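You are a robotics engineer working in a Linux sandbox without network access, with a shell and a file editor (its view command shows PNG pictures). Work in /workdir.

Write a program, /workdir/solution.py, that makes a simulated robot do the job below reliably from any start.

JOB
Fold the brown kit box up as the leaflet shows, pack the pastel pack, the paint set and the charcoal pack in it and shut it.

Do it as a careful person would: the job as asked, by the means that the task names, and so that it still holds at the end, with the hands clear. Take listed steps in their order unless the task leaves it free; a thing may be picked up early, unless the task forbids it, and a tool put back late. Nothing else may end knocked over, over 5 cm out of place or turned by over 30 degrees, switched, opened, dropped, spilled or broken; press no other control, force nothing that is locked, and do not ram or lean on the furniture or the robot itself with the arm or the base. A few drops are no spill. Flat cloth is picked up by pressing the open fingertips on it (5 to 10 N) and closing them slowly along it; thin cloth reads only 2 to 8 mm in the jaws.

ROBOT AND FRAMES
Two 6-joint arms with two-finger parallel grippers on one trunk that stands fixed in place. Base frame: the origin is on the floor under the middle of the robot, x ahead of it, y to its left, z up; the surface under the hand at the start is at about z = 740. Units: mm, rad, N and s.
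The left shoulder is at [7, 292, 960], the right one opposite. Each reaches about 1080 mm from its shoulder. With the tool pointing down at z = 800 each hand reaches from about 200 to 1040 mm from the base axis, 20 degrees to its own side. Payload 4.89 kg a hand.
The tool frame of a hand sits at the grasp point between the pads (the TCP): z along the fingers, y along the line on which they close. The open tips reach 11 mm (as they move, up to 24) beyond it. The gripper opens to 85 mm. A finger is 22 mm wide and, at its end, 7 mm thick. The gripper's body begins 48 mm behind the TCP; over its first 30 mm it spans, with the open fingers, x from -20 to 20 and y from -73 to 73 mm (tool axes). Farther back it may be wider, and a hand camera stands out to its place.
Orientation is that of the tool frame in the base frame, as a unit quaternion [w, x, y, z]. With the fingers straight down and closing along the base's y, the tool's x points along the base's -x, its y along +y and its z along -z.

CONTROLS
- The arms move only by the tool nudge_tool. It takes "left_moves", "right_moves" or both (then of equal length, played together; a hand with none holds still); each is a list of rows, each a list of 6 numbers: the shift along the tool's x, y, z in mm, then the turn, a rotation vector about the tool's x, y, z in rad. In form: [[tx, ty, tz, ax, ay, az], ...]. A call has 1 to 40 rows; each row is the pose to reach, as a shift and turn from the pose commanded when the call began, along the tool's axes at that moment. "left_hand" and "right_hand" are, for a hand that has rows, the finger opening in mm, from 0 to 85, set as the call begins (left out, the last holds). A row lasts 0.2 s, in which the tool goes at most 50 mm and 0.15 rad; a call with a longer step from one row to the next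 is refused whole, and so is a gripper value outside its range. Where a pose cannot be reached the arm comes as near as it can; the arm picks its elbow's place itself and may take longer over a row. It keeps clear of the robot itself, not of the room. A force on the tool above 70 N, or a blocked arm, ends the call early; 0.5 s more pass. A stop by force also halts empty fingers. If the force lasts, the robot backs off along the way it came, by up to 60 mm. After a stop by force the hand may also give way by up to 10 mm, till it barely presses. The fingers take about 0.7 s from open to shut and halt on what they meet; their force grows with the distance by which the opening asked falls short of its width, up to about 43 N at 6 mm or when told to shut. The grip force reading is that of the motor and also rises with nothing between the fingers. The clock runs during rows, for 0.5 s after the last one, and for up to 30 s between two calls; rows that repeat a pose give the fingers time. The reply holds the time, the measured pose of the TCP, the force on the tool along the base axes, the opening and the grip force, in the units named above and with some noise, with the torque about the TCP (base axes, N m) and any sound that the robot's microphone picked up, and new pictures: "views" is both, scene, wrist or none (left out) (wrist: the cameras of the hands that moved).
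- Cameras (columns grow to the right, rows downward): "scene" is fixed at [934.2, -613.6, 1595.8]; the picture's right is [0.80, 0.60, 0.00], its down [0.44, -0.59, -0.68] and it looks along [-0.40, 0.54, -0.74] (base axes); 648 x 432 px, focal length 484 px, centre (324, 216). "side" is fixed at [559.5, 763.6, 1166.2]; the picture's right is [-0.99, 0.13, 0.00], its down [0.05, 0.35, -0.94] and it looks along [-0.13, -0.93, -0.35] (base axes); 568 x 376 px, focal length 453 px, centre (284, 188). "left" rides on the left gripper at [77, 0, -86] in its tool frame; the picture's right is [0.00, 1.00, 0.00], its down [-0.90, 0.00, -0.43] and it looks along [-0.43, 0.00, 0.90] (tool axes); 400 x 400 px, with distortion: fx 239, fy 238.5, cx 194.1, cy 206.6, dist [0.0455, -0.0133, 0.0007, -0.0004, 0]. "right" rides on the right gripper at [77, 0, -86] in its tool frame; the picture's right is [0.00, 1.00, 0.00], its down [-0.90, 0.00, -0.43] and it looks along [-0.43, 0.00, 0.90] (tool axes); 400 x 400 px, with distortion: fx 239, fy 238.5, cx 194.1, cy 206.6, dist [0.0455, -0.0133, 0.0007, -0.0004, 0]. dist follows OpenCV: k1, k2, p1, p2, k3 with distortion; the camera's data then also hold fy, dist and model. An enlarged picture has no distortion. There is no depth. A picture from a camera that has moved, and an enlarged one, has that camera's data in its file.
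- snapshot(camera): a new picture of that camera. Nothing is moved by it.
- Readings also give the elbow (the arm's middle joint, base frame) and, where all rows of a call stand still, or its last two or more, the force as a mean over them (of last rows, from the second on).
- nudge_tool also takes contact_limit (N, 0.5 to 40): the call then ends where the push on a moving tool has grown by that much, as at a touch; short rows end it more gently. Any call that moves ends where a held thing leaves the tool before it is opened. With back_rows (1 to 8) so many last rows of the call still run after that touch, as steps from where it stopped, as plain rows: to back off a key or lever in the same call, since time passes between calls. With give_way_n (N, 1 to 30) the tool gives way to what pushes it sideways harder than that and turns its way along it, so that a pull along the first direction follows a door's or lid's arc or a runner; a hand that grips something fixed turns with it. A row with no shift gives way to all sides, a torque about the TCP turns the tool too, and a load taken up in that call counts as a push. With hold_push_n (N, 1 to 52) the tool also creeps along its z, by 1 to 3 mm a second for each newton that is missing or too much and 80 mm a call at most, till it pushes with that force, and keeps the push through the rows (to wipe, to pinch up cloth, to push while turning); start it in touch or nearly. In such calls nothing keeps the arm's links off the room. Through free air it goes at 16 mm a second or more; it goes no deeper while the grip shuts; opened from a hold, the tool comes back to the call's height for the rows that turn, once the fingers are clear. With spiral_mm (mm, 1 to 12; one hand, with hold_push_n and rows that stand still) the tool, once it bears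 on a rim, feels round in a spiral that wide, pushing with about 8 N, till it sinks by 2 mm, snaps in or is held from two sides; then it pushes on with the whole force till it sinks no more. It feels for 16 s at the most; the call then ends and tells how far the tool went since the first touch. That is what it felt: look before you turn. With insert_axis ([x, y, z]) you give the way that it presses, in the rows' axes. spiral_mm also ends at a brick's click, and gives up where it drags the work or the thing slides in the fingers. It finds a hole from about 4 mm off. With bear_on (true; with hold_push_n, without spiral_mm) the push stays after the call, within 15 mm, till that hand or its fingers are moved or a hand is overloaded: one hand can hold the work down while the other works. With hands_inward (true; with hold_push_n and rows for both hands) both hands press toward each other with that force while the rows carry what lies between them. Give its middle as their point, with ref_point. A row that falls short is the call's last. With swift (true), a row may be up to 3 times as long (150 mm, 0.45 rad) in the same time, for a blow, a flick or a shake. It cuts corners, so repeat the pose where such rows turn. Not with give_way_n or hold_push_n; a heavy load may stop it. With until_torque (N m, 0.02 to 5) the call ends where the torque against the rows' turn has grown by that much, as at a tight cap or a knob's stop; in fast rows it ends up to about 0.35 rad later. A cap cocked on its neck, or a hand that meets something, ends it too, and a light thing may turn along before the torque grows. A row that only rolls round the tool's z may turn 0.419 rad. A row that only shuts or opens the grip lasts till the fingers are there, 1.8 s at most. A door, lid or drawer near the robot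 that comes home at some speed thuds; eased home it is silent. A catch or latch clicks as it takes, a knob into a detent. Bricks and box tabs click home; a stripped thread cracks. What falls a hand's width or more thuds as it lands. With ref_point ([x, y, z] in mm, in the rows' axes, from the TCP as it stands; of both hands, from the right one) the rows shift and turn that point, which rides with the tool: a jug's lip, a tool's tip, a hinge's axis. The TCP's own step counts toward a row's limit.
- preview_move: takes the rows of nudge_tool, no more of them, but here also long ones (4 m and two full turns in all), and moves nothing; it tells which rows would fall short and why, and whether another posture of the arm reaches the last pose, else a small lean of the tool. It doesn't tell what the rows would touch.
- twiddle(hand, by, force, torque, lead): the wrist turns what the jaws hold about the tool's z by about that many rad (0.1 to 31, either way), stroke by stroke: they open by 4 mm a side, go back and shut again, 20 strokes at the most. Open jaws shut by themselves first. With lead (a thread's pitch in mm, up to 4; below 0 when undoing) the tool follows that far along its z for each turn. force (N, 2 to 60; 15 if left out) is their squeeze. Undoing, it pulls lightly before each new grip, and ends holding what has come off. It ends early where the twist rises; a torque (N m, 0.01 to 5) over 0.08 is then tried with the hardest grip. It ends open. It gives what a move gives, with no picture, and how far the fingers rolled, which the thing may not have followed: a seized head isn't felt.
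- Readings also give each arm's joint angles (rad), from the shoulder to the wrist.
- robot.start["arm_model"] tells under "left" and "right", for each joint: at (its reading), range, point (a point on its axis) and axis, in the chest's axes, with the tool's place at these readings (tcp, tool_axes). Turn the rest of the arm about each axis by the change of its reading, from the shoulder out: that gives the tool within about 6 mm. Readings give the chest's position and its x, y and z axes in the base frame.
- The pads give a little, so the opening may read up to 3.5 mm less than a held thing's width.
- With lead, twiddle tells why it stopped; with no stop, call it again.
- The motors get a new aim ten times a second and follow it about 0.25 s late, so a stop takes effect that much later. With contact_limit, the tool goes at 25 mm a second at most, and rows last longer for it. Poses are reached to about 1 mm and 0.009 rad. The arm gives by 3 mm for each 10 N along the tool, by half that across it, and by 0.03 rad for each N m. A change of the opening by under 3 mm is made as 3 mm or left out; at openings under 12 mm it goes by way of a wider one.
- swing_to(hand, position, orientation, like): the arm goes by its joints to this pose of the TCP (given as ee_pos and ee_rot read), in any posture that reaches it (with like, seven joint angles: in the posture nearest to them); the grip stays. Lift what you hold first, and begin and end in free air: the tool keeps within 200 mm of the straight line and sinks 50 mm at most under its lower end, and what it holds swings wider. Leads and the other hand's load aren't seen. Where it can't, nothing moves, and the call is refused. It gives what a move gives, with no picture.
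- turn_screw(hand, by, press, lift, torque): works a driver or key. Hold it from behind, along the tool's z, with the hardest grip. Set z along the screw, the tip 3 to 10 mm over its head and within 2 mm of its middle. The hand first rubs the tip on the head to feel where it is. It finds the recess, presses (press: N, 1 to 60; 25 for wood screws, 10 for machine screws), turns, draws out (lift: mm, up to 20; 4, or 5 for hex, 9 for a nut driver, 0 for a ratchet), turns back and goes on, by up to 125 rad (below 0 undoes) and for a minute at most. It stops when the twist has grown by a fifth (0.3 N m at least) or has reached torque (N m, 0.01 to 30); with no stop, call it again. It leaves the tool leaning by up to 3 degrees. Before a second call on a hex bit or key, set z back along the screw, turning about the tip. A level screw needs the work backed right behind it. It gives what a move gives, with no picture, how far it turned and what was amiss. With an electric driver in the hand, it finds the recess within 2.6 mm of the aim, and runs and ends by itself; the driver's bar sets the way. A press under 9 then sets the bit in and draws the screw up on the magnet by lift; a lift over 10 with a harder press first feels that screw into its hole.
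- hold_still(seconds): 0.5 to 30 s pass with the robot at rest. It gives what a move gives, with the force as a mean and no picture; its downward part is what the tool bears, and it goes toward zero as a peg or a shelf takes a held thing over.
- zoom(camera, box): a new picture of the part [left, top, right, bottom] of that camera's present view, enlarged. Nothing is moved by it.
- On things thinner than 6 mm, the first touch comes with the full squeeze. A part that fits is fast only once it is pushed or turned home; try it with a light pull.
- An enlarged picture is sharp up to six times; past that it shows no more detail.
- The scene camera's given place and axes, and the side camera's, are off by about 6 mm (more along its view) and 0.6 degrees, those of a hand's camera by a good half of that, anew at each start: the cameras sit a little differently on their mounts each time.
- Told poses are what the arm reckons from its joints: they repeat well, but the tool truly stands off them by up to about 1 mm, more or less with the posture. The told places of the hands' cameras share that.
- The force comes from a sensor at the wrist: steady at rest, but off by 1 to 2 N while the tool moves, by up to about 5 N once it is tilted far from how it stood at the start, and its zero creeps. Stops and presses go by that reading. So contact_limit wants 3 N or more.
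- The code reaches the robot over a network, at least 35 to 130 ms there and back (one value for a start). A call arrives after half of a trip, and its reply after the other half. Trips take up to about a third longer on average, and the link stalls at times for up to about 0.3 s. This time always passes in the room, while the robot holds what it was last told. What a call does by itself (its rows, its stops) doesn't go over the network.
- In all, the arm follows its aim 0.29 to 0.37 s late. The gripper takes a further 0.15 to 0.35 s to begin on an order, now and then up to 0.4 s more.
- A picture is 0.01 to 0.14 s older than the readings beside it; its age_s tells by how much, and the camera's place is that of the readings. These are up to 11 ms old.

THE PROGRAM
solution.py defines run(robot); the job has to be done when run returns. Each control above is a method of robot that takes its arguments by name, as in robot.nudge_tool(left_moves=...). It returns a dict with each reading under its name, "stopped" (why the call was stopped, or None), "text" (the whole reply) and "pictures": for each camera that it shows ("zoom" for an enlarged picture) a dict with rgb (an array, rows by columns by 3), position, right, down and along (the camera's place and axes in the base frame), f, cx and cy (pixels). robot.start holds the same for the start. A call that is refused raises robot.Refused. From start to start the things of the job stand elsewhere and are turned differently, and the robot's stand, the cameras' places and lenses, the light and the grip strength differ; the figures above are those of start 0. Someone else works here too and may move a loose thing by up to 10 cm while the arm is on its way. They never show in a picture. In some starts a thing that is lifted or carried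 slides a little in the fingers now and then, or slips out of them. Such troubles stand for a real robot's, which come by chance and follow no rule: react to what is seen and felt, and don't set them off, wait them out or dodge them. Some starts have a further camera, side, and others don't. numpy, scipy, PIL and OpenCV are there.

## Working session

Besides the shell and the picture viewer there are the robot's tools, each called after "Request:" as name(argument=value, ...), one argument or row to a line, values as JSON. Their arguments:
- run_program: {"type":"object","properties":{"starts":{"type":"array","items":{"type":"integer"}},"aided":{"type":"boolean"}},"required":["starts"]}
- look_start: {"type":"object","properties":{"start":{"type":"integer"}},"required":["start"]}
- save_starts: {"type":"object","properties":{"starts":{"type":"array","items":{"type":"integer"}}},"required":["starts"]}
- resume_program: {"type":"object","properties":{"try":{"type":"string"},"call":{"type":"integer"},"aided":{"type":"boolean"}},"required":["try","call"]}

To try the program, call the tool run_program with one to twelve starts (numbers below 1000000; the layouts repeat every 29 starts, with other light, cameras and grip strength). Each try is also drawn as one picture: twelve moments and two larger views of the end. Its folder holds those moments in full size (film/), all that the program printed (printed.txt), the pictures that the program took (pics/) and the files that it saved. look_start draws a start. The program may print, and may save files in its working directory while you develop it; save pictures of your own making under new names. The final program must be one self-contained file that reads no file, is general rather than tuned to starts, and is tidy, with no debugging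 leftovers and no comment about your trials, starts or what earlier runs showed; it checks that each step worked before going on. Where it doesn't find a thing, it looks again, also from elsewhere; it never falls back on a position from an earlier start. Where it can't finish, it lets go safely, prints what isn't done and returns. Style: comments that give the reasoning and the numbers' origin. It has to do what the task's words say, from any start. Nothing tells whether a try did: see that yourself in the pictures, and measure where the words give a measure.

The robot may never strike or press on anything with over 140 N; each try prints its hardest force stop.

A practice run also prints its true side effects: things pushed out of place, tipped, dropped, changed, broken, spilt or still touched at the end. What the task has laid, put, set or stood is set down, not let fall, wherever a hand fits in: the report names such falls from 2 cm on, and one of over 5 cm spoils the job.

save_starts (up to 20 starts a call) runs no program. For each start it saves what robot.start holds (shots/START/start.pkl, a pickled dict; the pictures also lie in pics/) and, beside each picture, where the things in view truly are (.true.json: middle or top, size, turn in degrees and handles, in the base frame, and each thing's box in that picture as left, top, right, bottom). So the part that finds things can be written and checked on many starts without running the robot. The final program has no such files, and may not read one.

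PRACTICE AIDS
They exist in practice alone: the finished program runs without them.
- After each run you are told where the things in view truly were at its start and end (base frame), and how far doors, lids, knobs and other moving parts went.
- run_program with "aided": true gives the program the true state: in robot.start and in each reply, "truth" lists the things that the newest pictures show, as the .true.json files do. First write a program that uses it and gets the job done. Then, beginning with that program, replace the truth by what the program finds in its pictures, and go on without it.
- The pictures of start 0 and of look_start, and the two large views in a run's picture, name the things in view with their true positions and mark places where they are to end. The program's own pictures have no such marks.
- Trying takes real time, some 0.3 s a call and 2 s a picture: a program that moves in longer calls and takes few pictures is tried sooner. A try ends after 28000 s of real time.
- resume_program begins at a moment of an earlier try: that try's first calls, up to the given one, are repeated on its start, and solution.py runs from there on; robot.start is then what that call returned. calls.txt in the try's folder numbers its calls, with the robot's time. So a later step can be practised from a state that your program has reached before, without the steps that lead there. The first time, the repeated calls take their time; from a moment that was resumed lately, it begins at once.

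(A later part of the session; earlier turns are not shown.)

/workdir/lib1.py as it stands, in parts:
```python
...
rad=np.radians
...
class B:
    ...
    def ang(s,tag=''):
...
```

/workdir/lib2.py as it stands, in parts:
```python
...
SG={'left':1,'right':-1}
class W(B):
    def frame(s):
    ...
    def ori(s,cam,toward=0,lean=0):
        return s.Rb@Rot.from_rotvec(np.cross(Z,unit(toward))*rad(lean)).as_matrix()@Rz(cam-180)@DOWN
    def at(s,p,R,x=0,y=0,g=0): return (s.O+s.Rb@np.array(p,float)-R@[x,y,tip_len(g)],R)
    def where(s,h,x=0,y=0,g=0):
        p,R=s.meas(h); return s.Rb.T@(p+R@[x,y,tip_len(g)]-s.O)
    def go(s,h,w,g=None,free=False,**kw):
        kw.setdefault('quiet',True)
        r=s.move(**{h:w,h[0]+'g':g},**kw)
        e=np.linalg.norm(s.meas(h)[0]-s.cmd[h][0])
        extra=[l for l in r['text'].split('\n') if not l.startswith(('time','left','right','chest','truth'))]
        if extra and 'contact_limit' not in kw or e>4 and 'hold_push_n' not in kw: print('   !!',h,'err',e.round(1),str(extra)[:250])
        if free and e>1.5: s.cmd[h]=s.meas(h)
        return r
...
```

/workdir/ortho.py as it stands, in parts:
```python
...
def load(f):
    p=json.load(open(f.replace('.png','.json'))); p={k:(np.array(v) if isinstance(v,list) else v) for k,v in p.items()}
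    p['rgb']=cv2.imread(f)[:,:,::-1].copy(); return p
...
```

```bash
cd /workdir; ls; ls runs; cat lib1.py; cat lib2.py
```

```text
lib0.py
lib1.py
lib2.py
mont.py
ortho.py
pics
runs
shots
solution.py
start0
v
003_start5
004_start5
005_start5
006_start5
007_start5
008_start5
009_start5
010_start5
011_start5
012_start5
013_start5
014_start5
015_start2
import numpy as np, cv2, json, pickle
from scipy.spatial.transform import Rotation as Rot
np.set_printoptions(precision=1,suppress=True,linewidth=160)
def q2R(q): return Rot.from_quat([q[1],q[2],q[3],q[0]]).as_matrix()
def R2q(R):
    q=Rot.from_matrix(R).as_quat(); return [q[3],q[0],q[1],q[2]]
DOWN=np.array([[-1,0,0],[0,1,0],[0,0,-1.]])
rad=np.radians
def Rz(a): return Rot.from_rotvec([0,0,rad(a)]).as_matrix()
def Ry(a): return Rot.from_rotvec([0,rad(a),0]).as_matrix()
def Rx(a): return Rot.from_rotvec([rad(a),0,0]).as_matrix()
H=('left','right')
class B:
    def __init__(s,robot):
        s.r=robot; s.last=robot.start; s.n=0
        s.cmd={h:s.meas(h) for h in H}
    def meas(s,h): return np.array(s.last[h+'_ee_pos'],float),q2R(s.last[h+'_ee_rot'])
    def F(s,h): return np.array(s.last[h+'_wrist_force'])
    def move(s,left=None,right=None,lg=None,rg=None,step=40,astep=0.14,quiet=False,**kw):
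        W={h:w for h,w in zip(H,(left,right)) if w is not None}
        W={h:([w] if isinstance(w,tuple) else w) for h,w in W.items()}
        m=max(len(w) for w in W.values())
        P={h:[] for h in W}; prev={h:s.cmd[h] for h in W}
        for i in range(m):
            n=1; seg={}
            for h,w in W.items():
                p,R=w[min(i,len(w)-1)]; p=np.array(p,float); p0,R0=prev[h]
                rv=Rot.from_matrix(R0.T@R).as_rotvec(); seg[h]=(p0,R0,p-p0,rv); prev[h]=(p,R)
                n=max(n,int(np.ceil(np.linalg.norm(p-p0)/step-1e-6)),int(np.ceil(np.linalg.norm(rv)/astep-1e-6)))
            for h,(p0,R0,d,rv) in seg.items():
                P[h]+=[(p0+d*k/n,R0@Rot.from_rotvec(rv*k/n).as_matrix()) for k in range(1,n+1)]
        N=len(next(iter(P.values())))
        views=kw.pop('views',None)
        for a in range(0,N,40):
            arg=dict(kw); start=dict(s.cmd)
            if views and a+40>=N: arg['views']=views
            for h in P:
                p0,R0=s.cmd[h]
                arg[h+'_moves']=[[float(x) for x in list(R0.T@(p-p0))+list(Rot.from_matrix(R0.T@R).as_rotvec())] for p,R in P[h][a:a+40]]
                g=lg if h=='left' else rg
                if g is not None and a==0: arg[h+'_hand']=g
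            s.last=s.r.nudge_tool(**arg); s.n+=1
            for h in P: s.cmd[h]=P[h][a:a+40][-1]
            if s.last['stopped']:
                import re
                why=s.last['stopped']; k=re.search(r'row (\d+)',why)
                for h in P:
                    s.cmd[h]=s.meas(h)
                    if k and "row's line" in why:
                        pts=[start[h]]+P[h][a:a+40]; i=int(k.group(1)); best=None
                        for j in range(1,i+1):
                            d=pts[j][0]-pts[j-1][0]; t=np.clip((s.meas(h)[0]-pts[j-1][0])@d/max(d@d,1e-9),0,1)
                            q=pts[j-1][0]+t*d; e=np.linalg.norm(q-s.meas(h)[0])
                            if best is None or e<=best[0]: best=(e,q,pts[j-1][1]@Rot.from_rotvec(t*Rot.from_matrix(pts[j-1][1].T@pts[j][1]).as_rotvec()).as_matrix())
                        s.cmd[h]=best[1:]
                break
        if not quiet:
            print(f"#{s.n} t={s.last['time']}",*[f"{h[0]} cmd{prev[h][0]} err{s.meas(h)[0]-prev[h][0]} F{s.F(h)} g{s.last[h+'_finger_gap']}" for h in P],(s.last['stopped'] or '')[:75], s.last.get('sound',''))
        return s.last
    def ang(s,tag=''):
        T=s.last.get('truth')
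        if T is None: print('no truth'); return
        T=T['things'] if isinstance(T,dict) else T
        short=lambda n:''.join(w[0] if w in('left','right','front','back') else w[:4] for w in n.split()[3:])
        seen=s.__dict__.setdefault('seen',{}); out=[]
        for t in sorted(T,key=lambda t:t['name']):
            if 'now' in t and abs(t['now']-seen.get(t['name'],0))>1.4: seen[t['name']]=t['now']; out.append(f"{short(t['name'])}={t['now']:.0f}")
            if 'yaw' in t and 'centre' in t:
                c=np.r_[t['centre'],t['yaw'],t.get('tilt',0)]
                if np.abs(c-seen.setdefault(t['name'],c)).max()>1.5: seen[t['name']]=c; out.append(f"{t['name']}@{c}")
        print(' ',tag,f"t{s.last['time']:.0f} L",s.F('left').round(0),'R',s.F('right').round(0),*out)
    def A(s,name):
        return [t['now'] for t in s.last['truth'] if t['name']=='brown kit box '+name][0]
def tip_len(g): return -33.1+np.sqrt(57**2-(g/2-6)**2)
def unit(a): return np.array([np.cos(rad(a)),np.sin(rad(a)),0.])
Z=np.array([0,0,1.])
OTHER={'left':'right','right':'left'}
SG={'left':1,'right':-1}
class W(B):
    def frame(s):
        T={t['name'][14:]:t for t in s.last['truth'] if t['name'].startswith('brown')}
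        t=T['']; s.O=np.array(t['centre'][:2]+[740.]); s.yaw=t['yaw']+90
        M={'left side':(0,86),'right side':(0,-86),'front wall':(-64.7,0),'back wall':(64.7,0)}
        A=[(0,0)];Bq=[t['centre'][:2]]
        if abs(T.get('back wall',{'now':9})['now'])<2 and abs(T.get('lid',{'now':9})['now'])<2: M.update({'lid':(117.6,0),'lid flap':(239.6,0),'left lid wing':(179.1,82.6),'right lid wing':(179.1,-82.6)})
        for k,v in M.items():
            if k in T: A.append(v);Bq.append(T[k]['pivot'][:2])
        A=np.array(A)@[1,1j];Bq=np.array(Bq)@[1,1j]
        r=np.sum((Bq-Bq.mean())*np.conj(A-A.mean())); r/=abs(r); o=Bq.mean()-r*A.mean()
        s.O=np.array([o.real,o.imag,740.]); s.yaw=np.degrees(np.angle(r)); s.Rb=Rz(s.yaw)
    def ori(s,cam,toward=0,lean=0):
        return s.Rb@Rot.from_rotvec(np.cross(Z,unit(toward))*rad(lean)).as_matrix()@Rz(cam-180)@DOWN
    def at(s,p,R,x=0,y=0,g=0): return (s.O+s.Rb@np.array(p,float)-R@[x,y,tip_len(g)],R)
    def where(s,h,x=0,y=0,g=0):
        p,R=s.meas(h); return s.Rb.T@(p+R@[x,y,tip_len(g)]-s.O)
    def go(s,h,w,g=None,free=False,**kw):
        kw.setdefault('quiet',True)
        r=s.move(**{h:w,h[0]+'g':g},**kw)
        e=np.linalg.norm(s.meas(h)[0]-s.cmd[h][0])
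        extra=[l for l in r['text'].split('\n') if not l.startswith(('time','left','right','chest','truth'))]
        if extra and 'contact_limit' not in kw or e>4 and 'hold_push_n' not in kw: print('   !!',h,'err',e.round(1),str(extra)[:250])
        if free and e>1.5: s.cmd[h]=s.meas(h)
        return r
    def up(s,h,z=880,g=None):
        p,R=s.cmd[h]
        if p[2]<z: s.go(h,(np.r_[p[:2],z],R),g,free=True)
    def travel(s,h,pose,g=None,z=880,back=40):
        s.up(h,z)
        p,R=s.cmd[h]; pre=pose[0]-pose[1][:,2]*back; z=max(z,pre[2])
        w=[]
        rv=Rot.from_matrix(R.T@pose[1]).as_rotvec()
        if np.linalg.norm(rv)>2.0: w.append((np.r_[(p[:2]+pre[:2])/2,max(z,p[2])],s.ori(180)))
        s.go(h,w+[(np.r_[pre[:2],z],pose[1])],g,free=True)
        s.go(h,[(pre,pose[1]),pose],step=25)
    def press(s,h,uv,toward,lean=22,cam=None,f=25):
        R=s.ori(90*SG[h] if cam is None else cam,toward,lean)
        s.travel(h,s.at([*uv,10],R),0,back=0)
        s.go(h,[s.cmd[h]]*3,hold_push_n=f,bear_on=True,insert_axis=[float(x) for x in R.T@-Z])
        s.cmd[h]=(s.meas(h)[0]-Z*0.3*f,R)
    def park(s,h):
        s.travel(h,(np.array([430,330*SG[h],950.]),DOWN))
    def fold(s,h,P,ddeg,L,peak,cam=None,r=38,push=3,log=False):
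        P=np.array([*P,0.]); d=unit(ddeg); cam=ddeg if cam is None else cam
        R=s.ori(cam,ddeg+180,2); x=-11 if cam==ddeg else 11
        TT=lambda a,z:s.at(P+d*a+Z*z,R,x=x)
        s.travel(h,TT(L+6,6),0)
        s.go(h,TT(L+6,-6),contact_limit=4,step=2)
        z=s.where(h,x=x)[2]
        s.go(h,[TT(L+6,z-1),TT(L-push,z-1),TT(L-push,z-1)],step=2); s.ang('edge')
        def C(th):
            a=rad(th)
            if th<=90:
                o=np.interp(th,[0,40,90],[0,0,L-r]); pu=np.interp(th,[0,35,55],[push,push,-0.8])
                return TT(L*np.cos(a)-pu,z+L*np.sin(a)-o)
            return TT(r*np.cos(a)+0.8*np.sin(a),z+0.8+r*np.sin(a)-0.8*np.cos(a))
        s.go(h,[C(t) for t in np.arange(0,31,2)]); s.ang('30')
        s.go(h,[C(t) for t in np.arange(32,61,2)]+[C(t) for t in np.arange(65,peak,5)]+[C(peak)]*2); s.ang('peak')
        return C
    def dwell(s,t): s.last=s.r.hold_still(seconds=t)
    def ear(s,h,e,gend=8,side=82):
        sg=SG[h]; R=s.ori(180,90*sg,90-side)
        t=np.array([0,sg*np.cos(rad(side)),np.sin(rad(side))]); n=np.array([0,-sg*np.sin(rad(side)),np.cos(rad(side))])
        Hh=np.array([e*62.4,sg*86,0.8]); A=np.array([e,0,0.])
        def F(a,nn,g,hh=22): return s.at(Hh+A*a+n*(nn-g/2)+t*hh,R,g=g)   # inner finger's pad face
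        g=45
        s.travel(h,F(42,-36,g),g)
        s.go(h,[F(42,-10,g),F(40,5,g),F(34,20,g),F(22,30,g),F(8,33,g),F(-6,32,g),F(-16,30,g)],step=6); s.ang('swept')
        s.go(h,[F(-20,28,30)]*2,30,step=5)
        s.go(h,[F(-24,16,18)]*2,18,step=5)
        s.go(h,[F(-24,gend-1,gend)]*4,gend,step=5); s.ang('pinch')
        s.go(h,[F(-22,18,20)]*2,20)
        s.go(h,[F(-20,33,35)]*2,35)
        s.go(h,F(-20,33,35,75),step=20); s.ang('ear')
    def edge_lift(s,h,e,peak=70,r=44,push=2.5,dwell=4,vv=86):
        sg=SG[h]
        def C(th,v=vv-push,dz=0):
            R=s.ori(90*sg,90*sg,np.interp(th,[0,15,50],[-2,-2,10]))
            return s.at([e*(64.7+r*np.cos(rad(th))),sg*v,z+dz+r*np.sin(rad(th))],R,x=-11)
        z=0
        s.travel(h,C(0,vv+6,6),0)
        s.go(h,C(0,vv+6,-6),contact_limit=4,step=2)
        z=s.where(h,x=-11)[2]
        s.go(h,[C(0,vv+6,-1),C(0,dz=-1),C(0,dz=-1)],step=2); s.ang('edge')
        s.go(h,[C(t) for t in np.arange(0,31,3)]); s.ang('30')
        s.go(h,[C(t) for t in np.arange(33,peak+1,3)]); s.ang('peak')
        s.dwell(dwell)
        s.go(h,[C(t) for t in np.arange(peak,39,-6)]+[C(40,vv+10)]); s.ang('rest')
```

```bash
cd /workdir; sed -n '/^def run/,$p' solution.py; cat mont.py ortho.py; ls start0 start0/pics v | head -100
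```

```text
def run(robot):
    b=W(robot); b.frame()
    b.move(left=b.at([0,200,200],b.ori(180)),right=b.at([0,-120,200],b.ori(180)),lg=0,rg=0,views='both',quiet=True); b.frame()
    for h in H:
        sg=SG[h]
        b.press(OTHER[h],(0,-35*sg),-90*sg)
        C=b.fold(h,(0,86*sg),90*sg,53.3,143); b.dwell(12)
        b.go(h,[C(t) for t in range(140,59,-10)]); b.ang('rest')
        if h=='left': b.park('right')
    for h in ('right','left'):
        sg=SG[h]
        if h=='left': b.park('right'); b.park('left'); b.press(OTHER[h],(0,-35*sg),-90*sg)
        for e in (-1,1): b.ear(h,e)
    b.park('left')
    b.press('right',(-30,-25),-70)
    b.edge_lift('left',-1)
    b.park('left'); b.park('right')
    b.last=robot.snapshot(camera='side')
import sys,cv2,numpy as np
def mont(ims,cols,out,labels=None):
    h=max(i.shape[0] for i in ims);w=max(i.shape[1] for i in ims)
    rows=(len(ims)+cols-1)//cols
    M=np.zeros((rows*h,cols*w,3),np.uint8)
    for k,i in enumerate(ims):
        i=i.copy()
        if labels: cv2.putText(i,str(labels[k]),(5,18),0,0.55,(0,255,255),2)
        M[k//cols*h:k//cols*h+i.shape[0],k%cols*w:k%cols*w+i.shape[1]]=i
    cv2.imwrite(out,M)
if __name__=='__main__':
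    out=sys.argv[1];cols=int(sys.argv[2]);fs=sys.argv[3:]
    mont([cv2.imread(f) for f in fs],cols,out,[f.split('/')[-1] if 'shots' not in f else f.split('/')[1] for f in fs])
import cv2,json,numpy as np,glob,sys
def load(f):
    p=json.load(open(f.replace('.png','.json'))); p={k:(np.array(v) if isinstance(v,list) else v) for k,v in p.items()}
    p['rgb']=cv2.imread(f)[:,:,::-1].copy(); return p
def proj(p,X):
    d=np.asarray(X,float)-p['position']; z=d@p['along']; x=d@p['right']/z; y=d@p['down']/z
    if 'dist' in p:
        k1,k2,p1,p2,k3=p['dist']; r2=x*x+y*y; s=1+k1*r2+k2*r2*r2+k3*r2**3
        x,y=x*s+2*p1*x*y+p2*(r2+2*x*x),y*s+p1*(r2+2*y*y)+2*p2*x*y
    return np.stack([p['cx']+p['f']*x,p['cy']+p.get('fy',p['f'])*y],-1)
start0:
pics

start0/pics:
000_left.json
000_left.png
000_right.json
000_right.png
000_scene.json
000_scene.png
000_side.json
000_side.png

v:
a.png
b.png
blank_raw.png
```

View /workdir/start0/pics/000_scene.png

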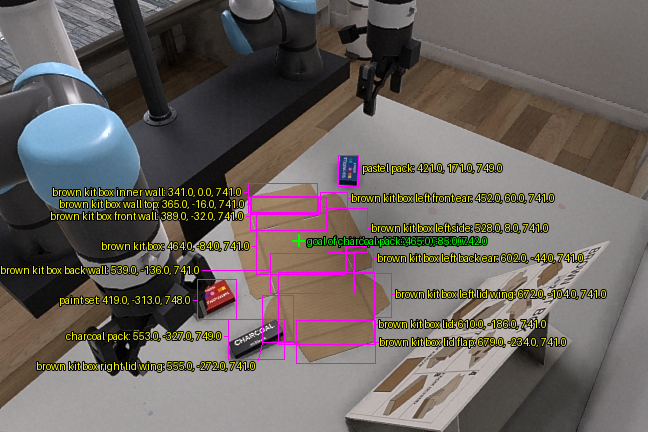

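```bash
cd /workdir; ls runs/015_start2 runs/015_start2/film runs/014_start5/film runs/003_start5/pics pics; cat runs/015_start2/printed.txt | cut -c1-220
```

```text
pics:

runs/003_start5/pics:
000_left.json
000_left.png
000_right.json
000_right.png
000_scene.json
000_scene.png
000_side.json
000_side.png
002_left.json
002_left.png
002_scene.json
002_scene.png
003_zoom.json
003_zoom.png
004_zoom.json
004_zoom.png
005_zoom.json
005_zoom.png
006_zoom.json
006_zoom.png
007_zoom.json
007_zoom.png
008_zoom.json
008_zoom.png
009_zoom.json
009_zoom.png
010_left.json
010_left.png
010_scene.json
010_scene.png
011_zoom.json
011_zoom.png

runs/014_start5/film:
00_0s.png
01_8s.png
02_28s.png
03_54s.png
04_67s.png
05_86s.png
06_103s.png
07_124s.png
08_138s.png
09_157s.png
10_190s.png
11_203s.png

runs/015_start2:
calls.txt
film
film.png
pics
printed.txt
solution.py

runs/015_start2/film:
00_0s.png
01_14s.png
02_29s.png
03_55s.png
04_69s.png
05_96s.png
06_109s.png
07_129s.png
08_146s.png
09_175s.png
10_194s.png
11_228s.png
  edge t18 L [-3.  6.  5.] R [-5.  0. 25.]
  30 t22 L [ 0.  1. -0.] R [-4.  0. 25.]
  peak t29 L [0. 1. 0.] R [-4.  0. 25.]
  rest t44 L [-0.  0.  0.] R [-3. -0. 24.]
  edge t65 L [-2.  1. 26.] R [  2. -10.   2.]
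  30 t69 L [-2.  2. 26.] R [ 4. -9.  3.] rside=31
  peak t76 L [-2.  4. 26.] R [-0. -4.  4.] rbear=-7 rfear=-7 rside=142
  rest t91 L [-1.  3. 26.] R [ 0. -0.  0.] rbear=-1 rfear=-1 rside=85
   !! right err 0.0 ['stops so far: 1, the hardest at 70 N', 'stopped in row 18 (left hand): the force on the tool passed its limit at 70 N (the readings are from after the stop); the commanded pose is now the measured o
  swept t102 L [0. 1. 1.] R [ 0. -1.  1.] brown kit box@[ 423. -104.  741.  -74.    0.] rside=130
   !! right err 0.4 ['stops so far: 1, the hardest at 70 N']
   !! right err 0.2 ['stops so far: 1, the hardest at 70 N']
   !! right err 0.9 ['stops so far: 1, the hardest at 70 N']
  pinch t107 L [0. 1. 2.] R [-0. -0.  0.] brown kit box@[ 425. -101.  741.  -73.    0.] rside=108
   !! right err 0.4 ['stops so far: 1, the hardest at 70 N']
   !! right err 0.5 ['stops so far: 1, the hardest at 70 N']
   !! right err 0.5 ['stops so far: 1, the hardest at 70 N']
  ear t111 L [0. 1. 2.] R [ 0. -0. -0.] brown kit box@[424. -97. 741. -74.   0.] rside=85
   !! right err 0.5 ['stops so far: 1, the hardest at 70 N']
   !! right err 0.7 ['stops so far: 1, the hardest at 70 N']
   !! right err 1.4 ['stops so far: 1, the hardest at 70 N']
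   !! right err 0.4 ['stops so far: 1, the hardest at 70 N']
  swept t121 L [-1.  2.  2.] R [ 1. -1.  0.] brown kit box@[419. -91. 741. -74.   0.] rbear=1 rside=123
   !! right err 0.6 ['stops so far: 1, the hardest at 70 N']
   !! right err 0.9 ['stops so far: 1, the hardest at 70 N']
   !! right err 0.3 ['stops so far: 1, the hardest at 70 N']
  pinch t125 L [-0.  1.  2.] R [-0. -1.  0.] rside=89
   !! right err 0.9 ['stops so far: 1, the hardest at 70 N']
   !! right err 0.7 ['stops so far: 1, the hardest at 70 N']
   !! right err 0.8 ['stops so far: 1, the hardest at 70 N']
  ear t129 L [0. 1. 2.] R [-0. -0. -0.] rside=85
   !! right err 0.6 ['stops so far: 1, the hardest at 70 N']
   !! right err 1.2 ['stops so far: 1, the hardest at 70 N']
   !! right err 1.3 ['stops so far: 1, the hardest at 70 N']
   !! left err 7.7 ['stops so far: 1, the hardest at 70 N']
   !! left err 0.4 ['stops so far: 1, the hardest at 70 N']
   !! left err 0.7 ['stops so far: 1, the hardest at 70 N']
   !! right err 0.9 ['stops so far: 1, the hardest at 70 N']
   !! right err 0.5 ['stops so far: 1, the hardest at 70 N']
   !! right err 4.8 ['stops so far: 1, the hardest at 70 N']
   !! left err 0.7 ['stops so far: 1, the hardest at 70 N']
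   !! left err 0.8 ['stops so far: 1, the hardest at 70 N']
   !! left err 1.0 ['stops so far: 1, the hardest at 70 N']
  swept t156 L [0. 1. 0.] R [-5.  1. 24.]
   !! left err 0.8 ['stops so far: 1, the hardest at 70 N']
   !! left err 1.0 ['stops so far: 1, the hardest at 70 N']
   !! left err 1.0 ['stops so far: 1, the hardest at 70 N']
  pinch t161 L [1. 0. 0.] R [-4.  1. 24.]
   !! left err 0.7 ['stops so far: 1, the hardest at 70 N']
   !! left err 0.9 ['stops so far: 1, the hardest at 70 N']
   !! left err 0.8 ['stops so far: 1, the hardest at 70 N']
  ear t165 L [0. 1. 0.] R [-4.  0. 24.]
   !! left err 0.9 ['stops so far: 1, the hardest at 70 N']
   !! left err 0.8 ['stops so far: 1, the hardest at 70 N']
   !! left err 1.0 ['stops so far: 1, the hardest at 70 N']
   !! left err 1.2 ['stops so far: 1, the hardest at 70 N']
  swept t175 L [1. 0. 0.] R [-3.  0. 24.]
   !! left err 0.8 ['stops so far: 1, the hardest at 70 N']
   !! left err 0.7 ['stops so far: 1, the hardest at 70 N']
   !! left err 0.7 ['stops so far: 1, the hardest at 70 N']
  pinch t179 L [0. 0. 0.] R [-3.  1. 24.]
   !! left err 0.8 ['stops so far: 1, the hardest at 70 N']
   !! left err 0.7 ['stops so far: 1, the hardest at 70 N']
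   !! left err 0.4 ['stops so far: 1, the hardest at 70 N']
  ear t183 L [0. 0. 0.] R [-3.  0. 24.]
   !! left err 0.7 ['stops so far: 1, the hardest at 70 N']
   !! left err 1.0 ['stops so far: 1, the hardest at 70 N']
   !! left err 1.5 ['stops so far: 1, the hardest at 70 N']
   !! right err 0.6 ['stops so far: 1, the hardest at 70 N']
   !! right err 1.3 ['stops so far: 1, the hardest at 70 N']
   !! right err 0.9 ['stops so far: 1, the hardest at 70 N']
   !! right err 4.9 ['stops so far: 1, the hardest at 70 N']
   !! left err 0.8 ['stops so far: 1, the hardest at 70 N']
   !! left err 0.7 ['stops so far: 1, the hardest at 70 N']
   !! left err 1.0 ['stops so far: 1, the hardest at 70 N']
  edge t203 L [0. 2. 2.] R [-4.  0. 25.]
   !! left err 1.1 ['stops so far: 1, the hardest at 70 N']
  30 t206 L [0. 1. 0.] R [-4.  1. 24.]
   !! left err 0.7 ['stops so far: 1, the hardest at 70 N']
  peak t209 L [-0.  1.  0.] R [-4.  1. 25.]
   !! left err 0.9 ['stops so far: 1, the hardest at 70 N']
  rest t216 L [0. 0. 0.] R [-4.  1. 24.]
   !! left err 0.2 ['stops so far: 1, the hardest at 70 N']
   !! left err 1.1 ['stops so far: 1, the hardest at 70 N']
   !! left err 0.8 ['stops so far: 1, the hardest at 70 N']
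   !! right err 0.7 ['stops so far: 1, the hardest at 70 N']
   !! right err 0.9 ['stops so far: 1, the hardest at 70 N']
   !! right err 1.1 ['stops so far: 1, the hardest at 70 N']
```

```bash
cd /workdir; python3 mont.py v/a.png 3 runs/003_start5/pics/00[3-8]_zoom.png; python3 mont.py v/b.png 3 runs/014_start5/film/0[5-9]*.png runs/014_start5/film/11*.png
```

```text
(no output)
```

View /workdir/v/a.png

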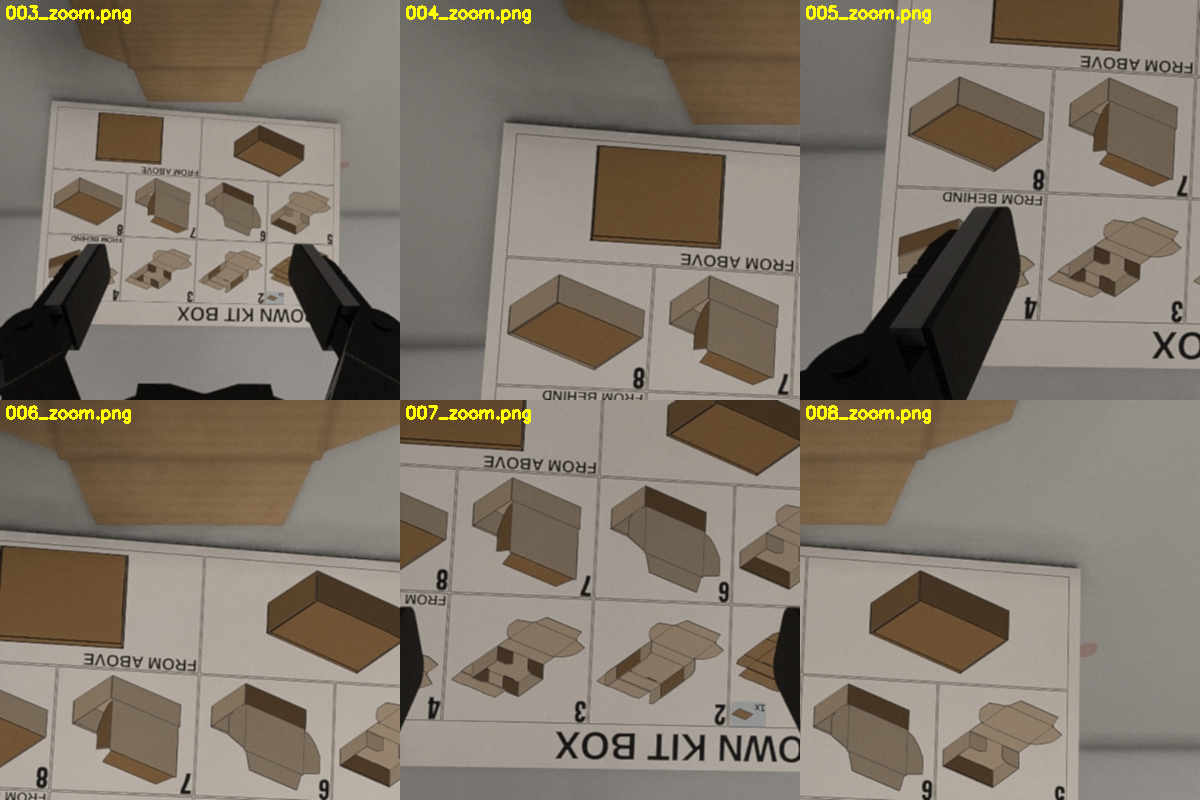

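View /workdir/v/b.png

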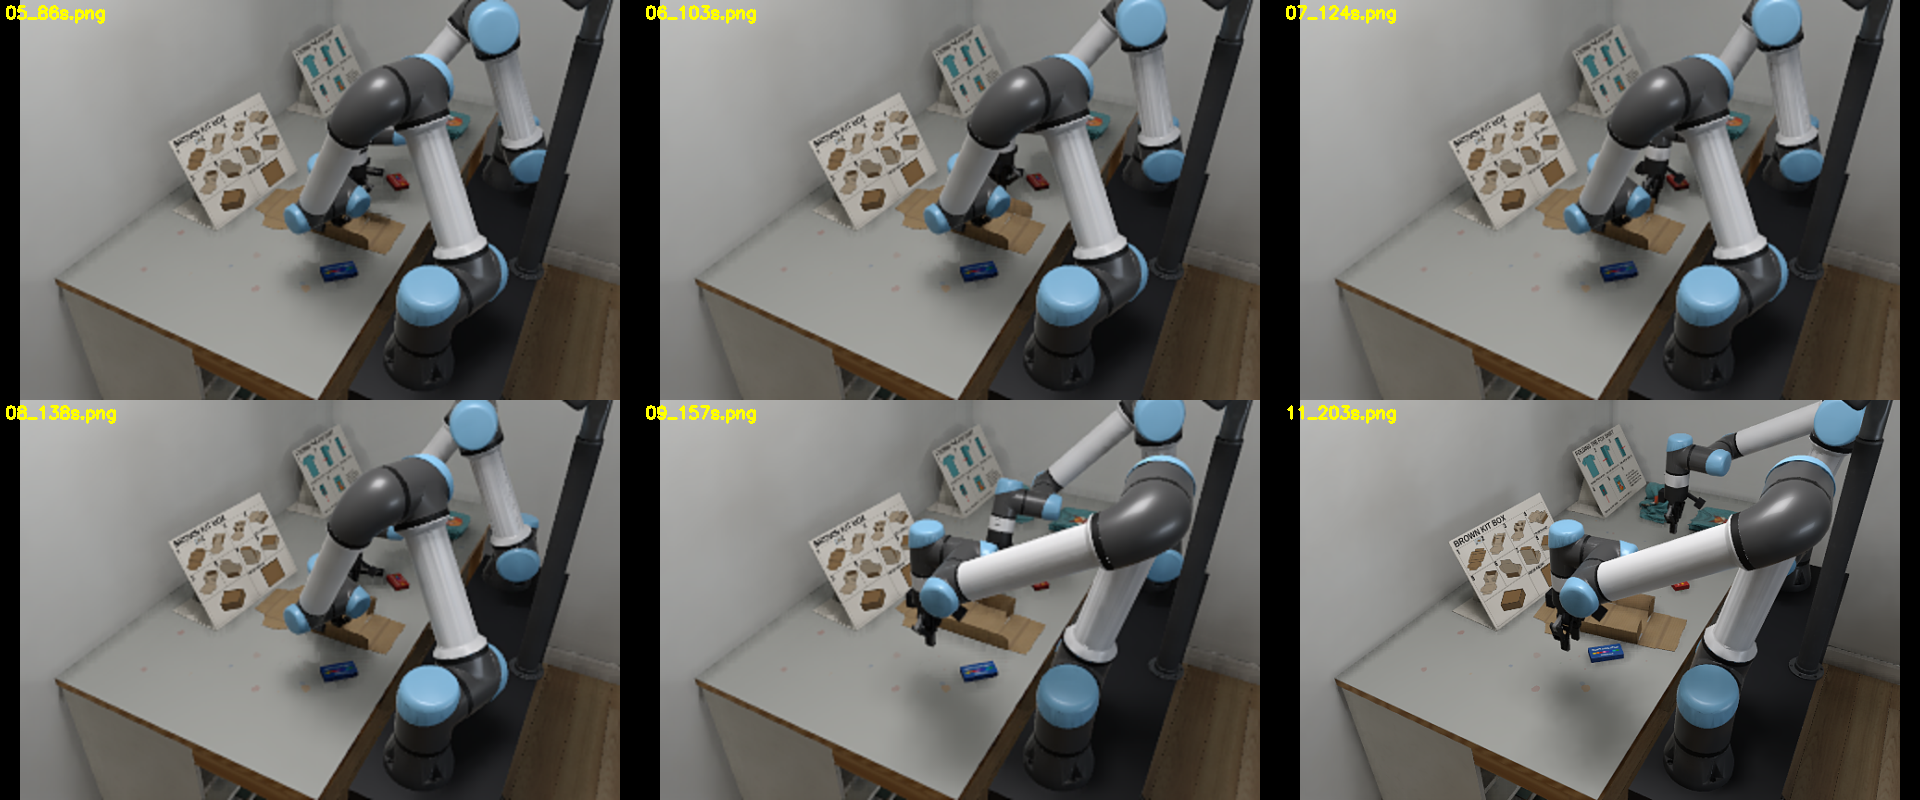

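```bash
cd /workdir; python3 -c "
import pickle,json,numpy as np
s=pickle.load(open('shots/2/start.pkl','rb'))
print(s.keys())
print(json.dumps(s['arm_model']))
for k in s:
  if k not in('pictures','arm_model','text','truth'): print(k,s[k])
T=json.load(open('shots/2/pics/000_scene.true.json'))
T=T if isinstance(T,list) else T['things']
for t in T:
  if t['name'] in('brown kit box','brown kit box lid flap','brown kit box inner wall','brown kit box lid','paint set') or 'leaflet' in t['name'] or 'goal' in t['name'] or 'inside' in t['name']: print(t)
"; grep -n "" runs/015_start2/calls.txt | sed -n 28,42p | cut -c1-200
```

```text
dict_keys(['stopped', 'text', 'time', 'left_ee_pos', 'left_ee_rot', 'left_wrist_force', 'left_wrist_torque', 'left_finger_gap', 'left_grip_force', 'left_joint angles', 'left_elbow', 'right_ee_pos', 'right_ee_rot', 'right_wrist_force', 'right_wrist_torque', 'right_finger_gap', 'right_grip_force', 'right_joint angles', 'right_elbow', 'chest position', 'chest axes', 'pictures', 'arm_model'])
{"left": {"at": [0.48415, 0.35081, 0.0, 1.32017, 1.6708, 1.57062, 0.4845], "range": [[-2.96706, 2.96706], [-1.65806, 1.95477], [0.0, 0.0], [0.03491, 2.86234], [-1.15192, 4.76475], [-2.96706, 2.96706], [-3.05433, 3.05433]], "point": [[60.0, 420.0, 0.0], [-4.2, 297.9, 0.0], [-4.2, 297.9, 0.0], [186.0, 345.8, 399.1], [531.2, 164.2, 359.8], [472.1, 51.8, 359.8], [560.6, 5.3, 259.8]], "axis": [[0.0, 0.0, -1.0], [0.4655, 0.8851, 0.0], [0.0, 0.0, 0.0], [0.4655, 0.8851, 0.0], [-0.4655, -0.8851, 0.0], [0.8851, -0.4655, -0.0004], [0.0004, -0.0001, 1.0]], "slides": [false, false, false, false, false, false, false], "tcp": [560.5, 5.3, 117.8], "tool_axes": [[-1.0, -0.0002, 0.0004], [-0.0002, 1.0, 0.0001], [-0.0004, 0.0001, -1.0]]}, "right": {"at": [-0.43249, -0.0466, 0.0, 1.7764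, 1.7291, 1.57097, -0.43337], "range": [[-2.96706, 2.96706], [-1.65806, 1.95477], [0.0, 0.0], [0.03491, 2.86234], [-1.15192, 4.76475], [-2.96706, 2.96706], [-3.05433, 3.05433]], "point": [[60.0, -420.0, 0.0], [117.8, -294.7, 0.0], [117.8, -294.7, 0.0], [45.0, -405.4, 424.5], [396.4, -567.6, 362.4], [449.6, -452.3, 362.4], [540.4, -494.1, 262.3]], "axis": [[0.0, 0.0, 1.0], [0.4191, 0.9079, 0.0], [0.0, 0.0, 0.0], [0.4191, 0.9079, 0.0], [-0.4191, -0.9079, 0.0], [-0.9079, 0.4191, 0.0008], [-0.0008, 0.0002, -1.0]], "slides": [false, false, false, false, false, false, false], "tcp": [540.2, -494.1, 120.3], "tool_axes": [[-1.0, -0.0009, 0.0008], [-0.0009, 1.0, 0.0002], [-0.0008, 0.0002, -1.0]]}}
stopped None
time 0.0
left_ee_pos [560.4, 5.4, 1078.0]
left_ee_rot [0.0, 0.0, 1.0, 0.0]
left_wrist_force [0.0, 0.0, 0.0]
left_wrist_torque [0.0, 0.0, 0.0]
left_finger_gap 85.2
left_grip_force 0.1
left_joint angles [0.483, 0.351, 0.0, 1.319, 1.67, 1.571, 0.485]
left_elbow [186.1, 346.1, 1359.0]
right_ee_pos [540.4, -494.0, 1080.4]
right_ee_rot [0.0, -0.001, 1.0, 0.0]
right_wrist_force [0.0, 0.0, 0.0]
right_wrist_torque [0.0, 0.0, 0.0]
right_finger_gap 85.2
right_grip_force 0.0
right_joint angles [-0.433, -0.047, 0.0, 1.777, 1.73, 1.571, -0.433]
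right_elbow [45.0, -405.0, 1384.9]
chest position [0.1, -0.1, 960.0]
chest axes [[1.0, 0.0004, 0.0], [-0.0004, 1.0, 0.0], [0.0, 0.0, 1.0]]
{'name': 'brown kit box', 'centre': [425.0, -108.0, 741.0], 'size': [172.0, 129.0, 2.0], 'yaw': -73.0, 'tilt': 0, 'foot_top_z': [740.0, 742.0], 'box': [273, 225, 365, 292]}
{'name': 'brown kit box inside', 'top': [426.0, -108.0, 742.0], 'size': [146.0, 96.0], 'yaw': -73.0}
{'name': 'paint set', 'centre': [342.0, -332.0, 748.0], 'size': [80.0, 52.0, 17.0], 'yaw': 124.0, 'tilt': 0, 'foot_top_z': [740.0, 757.0], 'box': [325, 177, 364, 204]}
{'name': 'brown kit box lid', 'centre': [595.0, -55.0, 741.0], 'moves': 'turns', 'axis': [0.3, -0.95, 0.0], 'pivot': [537.0, -73.0, 741.0], 'now': -0.0, 'shut_open': [90.0, 0.0], 'box': [187, 246, 272, 318]}
{'name': 'brown kit box lid flap', 'centre': [675.0, -30.0, 741.0], 'handles': [[690.0, -26.0, 741.0]], 'moves': 'turns', 'axis': [0.3, -0.95, 0.0], 'pivot': [654.0, -37.0, 741.0], 'now': -0.0, 'shut_open': [90.0, 0.0], 'box': [164, 262, 203, 320]}
{'name': 'leaflet', 'centre': [860.0, -158.0, 873.0], 'size': [420.0, 193.0, 265.0], 'yaw': -108.0, 'tilt': 0, 'foot_top_z': [740.0, 1005.0], 'box': [0, 86, 187, 340]}
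28:28 92.5 s nudge_tool
29:29 95.7 s nudge_tool
30:30 97.4 s nudge_tool
31:31 101.6 s nudge_tool
32:32 103.9 s nudge_tool
33:33 105.2 s nudge_tool
34:34 106.7 s nudge_tool
35:35 108.5 s nudge_tool
36:36 109.7 s nudge_tool
37:37 111.0 s nudge_tool
38:38 112.1 s nudge_tool
39:39 113.8 s nudge_tool
40:40 115.6 s nudge_tool
41:41 120.7 s nudge_tool
42:42 122.0 s nudge_tool
```

```bash
cd /workdir; python3 - <<'E'
s=open('lib2.py').read()
s=s.replace("'chest','truth'))]","'chest','truth','stops so far'))]")
open('lib2.py','w').write(s)
E
cat lib1.py lib2.py > solution.py; cat >> solution.py <<'E'
def run(robot):
    b=W(robot); b.last=robot.snapshot(camera='side'); b.last=robot.snapshot(camera='scene'); b.last=robot.hold_still(seconds=0.5); b.frame(); b.ang('start')
    h='right'; e=-1; side=82
    print(b.O,b.yaw,b.where('left'),b.where('right',g=45),b.last['left_joint angles'],b.last['right_joint angles'])
    sg=SG[h]; R=b.ori(180,90*sg,90-side)
    t=np.array([0,sg*np.cos(rad(side)),np.sin(rad(side))]); n=np.array([0,-sg*np.sin(rad(side)),np.cos(rad(side))])
    Hh=np.array([e*62.4,sg*86,0.8]); A=np.array([e,0,0.])
    def F(a,nn,g,hh=22): return b.at(Hh+A*a+n*(nn-g/2)+t*hh,R,g=g)
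    g=45
    robot.snapshot(camera='side'); robot.snapshot(camera='right')
    for w in [F(42,-10,g),F(40,5,g),F(34,20,g),F(22,30,g),F(8,33,g),F(-6,32,g),F(-16,30,g)]:
        b.go(h,w,step=6); b.ang(str(b.where(h,g=45)))
        robot.snapshot(camera='side'); robot.snapshot(camera='right')
        if b.last['stopped']: break
E
```

```text
(no output)
```

Request:
resume_program(
  try="015_start2",
  call=30,
  aided=true,
)

```text
start 2: the program ran to its end; ended at 110 s after 26 calls; force stops 0; side effects: kit box is still touched; kit box right side is still touched; picture: runs/016_start2/film.png
truly, at the start (base frame, mm): brown kit box middle [425.0, -108.0, 741.0], turned -73.0 degrees; pastel pack middle [359.0, 138.0, 749.0], turned -92.0 degrees; brown kit box inside top [426.0, -108.0, 742.0], turned -73.0 degrees; paint set middle [342.0, -332.0, 748.0], turned 124.0 degrees; charcoal pack middle [499.0, -355.0, 748.0], turned -172.0 degrees; brown kit box left lid wing middle [568.0, 44.0, 741.0], turned to 0.0 degrees (shut 90.0, open 0.0); brown kit box lid middle [595.0, -55.0, 741.0], turned to -0.0 degrees (shut 90.0, open 0.0); brown kit box left back ear middle [478.0, 26.0, 741.0], turned to 0.0 degrees (shut 90.0, open 0.0); brown kit box back wall middle [512.0, -81.0, 741.0], turned to -0.0 degrees (shut 90.0, open 0.0); brown kit box lid flap middle [675.0, -30.0, 741.0], turned to -0.0 degrees (shut 90.0, open 0.0); brown kit box left side middle [391.0, 0.0, 741.0], turned to -0.0 degrees (shut 90.0, open 0.0); brown kit box right lid wing middle [629.0, -152.0, 741.0], turned to 0.0 degrees (shut 90.0, open 0.0); brown kit box right back ear middle [545.0, -188.0, 741.0], turned to 0.0 degrees (shut 90.0, open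 0.0); brown kit box right side middle [458.0, -216.0, 741.0], turned to -0.0 degrees (shut 90.0, open 0.0); leaflet middle [860.0, -158.0, 873.0], turned -108.0 degrees; brown kit box left front ear middle [304.0, -28.0, 741.0], turned to -0.0 degrees (shut 90.0, open 0.0)
truly, at the end (base frame, mm): brown kit box middle [426.0, -107.0, 741.0], turned -73.0 degrees; pastel pack middle [359.0, 138.0, 749.0], turned -92.0 degrees; brown kit box inside top [427.0, -107.0, 742.0], turned -73.0 degrees; paint set middle [342.0, -332.0, 748.0], turned 124.0 degrees; charcoal pack middle [499.0, -355.0, 748.0], turned -172.0 degrees; brown kit box right front ear middle [358.0, -198.0, 759.0], turned to -2.5 degrees (shut 90.0, open 0.0); brown kit box right side middle [445.0, -171.0, 759.0], turned to 138.4 degrees (shut 90.0, open 0.0); brown kit box left side middle [393.0, 0.0, 741.0], turned to 0.3 degrees (shut 90.0, open 0.0); brown kit box front wall middle [338.0, -134.0, 741.0], turned to 0.0 degrees (shut 90.0, open 0.0); brown kit box back wall middle [513.0, -81.0, 741.0], turned to 0.0 degrees (shut 90.0, open 0.0); brown kit box left back ear middle [479.0, 26.0, 742.0], turned to 1.3 degrees (shut 90.0, open 0.0); brown kit box left front ear middle [305.0, -27.0, 741.0], turned to 0.0 degrees (shut 90.0, open 0.0); brown kit box wall top middle [311.0, -143.0, 741.0], turned to -0.3 degrees (shut 90.0, open 0.0); brown kit box right back ear middle [532.0, -145.0, 759.0], turned to -2.6 degrees (shut 90.0, open 0.0); brown kit box inner wall middle [284.0, -151.0, 741.0], turned to 0.6 degrees (shut 90.0, open 0.0); brown kit box lid middle [597.0, -55.0, 741.0], turned to -0.0 degrees (shut 90.0, open 0.0)
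truly, parts that move: brown kit box left lid wing turns from 90 (shut) to 0 (open) degrees: 0 at the start, 0 to 0 on the way, 0 at the end; brown kit box lid turns from 90 (shut) to 0 (open) degrees: -0 at the start, -0 to 0.1 on the way, -0 at the end; brown kit box left back ear turns from 90 (shut) to 0 (open) degrees: 0 at the start, 0 to 1.7 on the way, 1.3 at the end; brown kit box back wall turns from 90 (shut) to 0 (open) degrees: -0 at the start, -0 to 1.7 on the way, 0 at the end; brown kit box lid flap turns from 90 (shut) to 0 (open) degrees: -0 at the start, -0 to -0 on the way, -0 at the end; brown kit box left side turns from 90 (shut) to 0 (open) degrees: -0 at the start, -0 to 0.3 on the way, 0.3 at the end; brown kit box right lid wing turns from 90 (shut) to 0 (open) degrees: 0 at the start, 0 to 0 on the way, 0 at the end; brown kit box right back ear turns from 90 (shut) to 0 (open) degrees: 0 at the start, -9.5 to 0 on the way, -2.6 at the end
  start t99 L [-1.  3. 26.] R [ 0. -0.  0.] rside=85
[ 425.8 -107.9  740. ] 17.17303055815475 [-0.2 34.7  5.7] [-105.3 -146.1   14.6] [0.625, 0.585, 0.0, 2.117, 3.021, 1.346, -0.607] [-0.089, 0.131, 0.0, 2.606, 2.679, 1.442, -0.393]
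  [-104.3 -121.9   18.2] t101 L [-1.  3. 26.] R [-0. -0.  0.] rfear=4
  [-103.1 -107.3   20.3] t102 L [-1.  3. 26.] R [-1. -4.  1.] rfear=14 rside=96
  [-97.5 -92.7  22.3] t104 L [-2.  4. 26.] R [-2. -6. -1.] fwall=-3 rside=107 walltop=2
  [-86.2 -82.6  23.6] t105 L [-2.  3. 26.] R [-3. -6.  2.] brown kit box@[ 426. -108.  743.  -73.    2.] bwall=2 fwall=-6 lbear=2 rside=116 walltop=4
  [-70.5 -79.   24.7] t107 L [-4.  3. 24.] R [ 0. -1.  0.] brown kit box@[ 426. -107.  741.  -73.    0.] bwall=0 fwall=0 rfear=0 rside=135 walltop=-0
  [-57.2 -80.6  24.4] t108 L [-4.  3. 24.] R [-1. -2.  2.] rbear=-2 rside=138
  [-46.7 -81.9  24. ] t109 L [-4.  3. 24.] R [ 0. -2.  1.] rfear=-2
```

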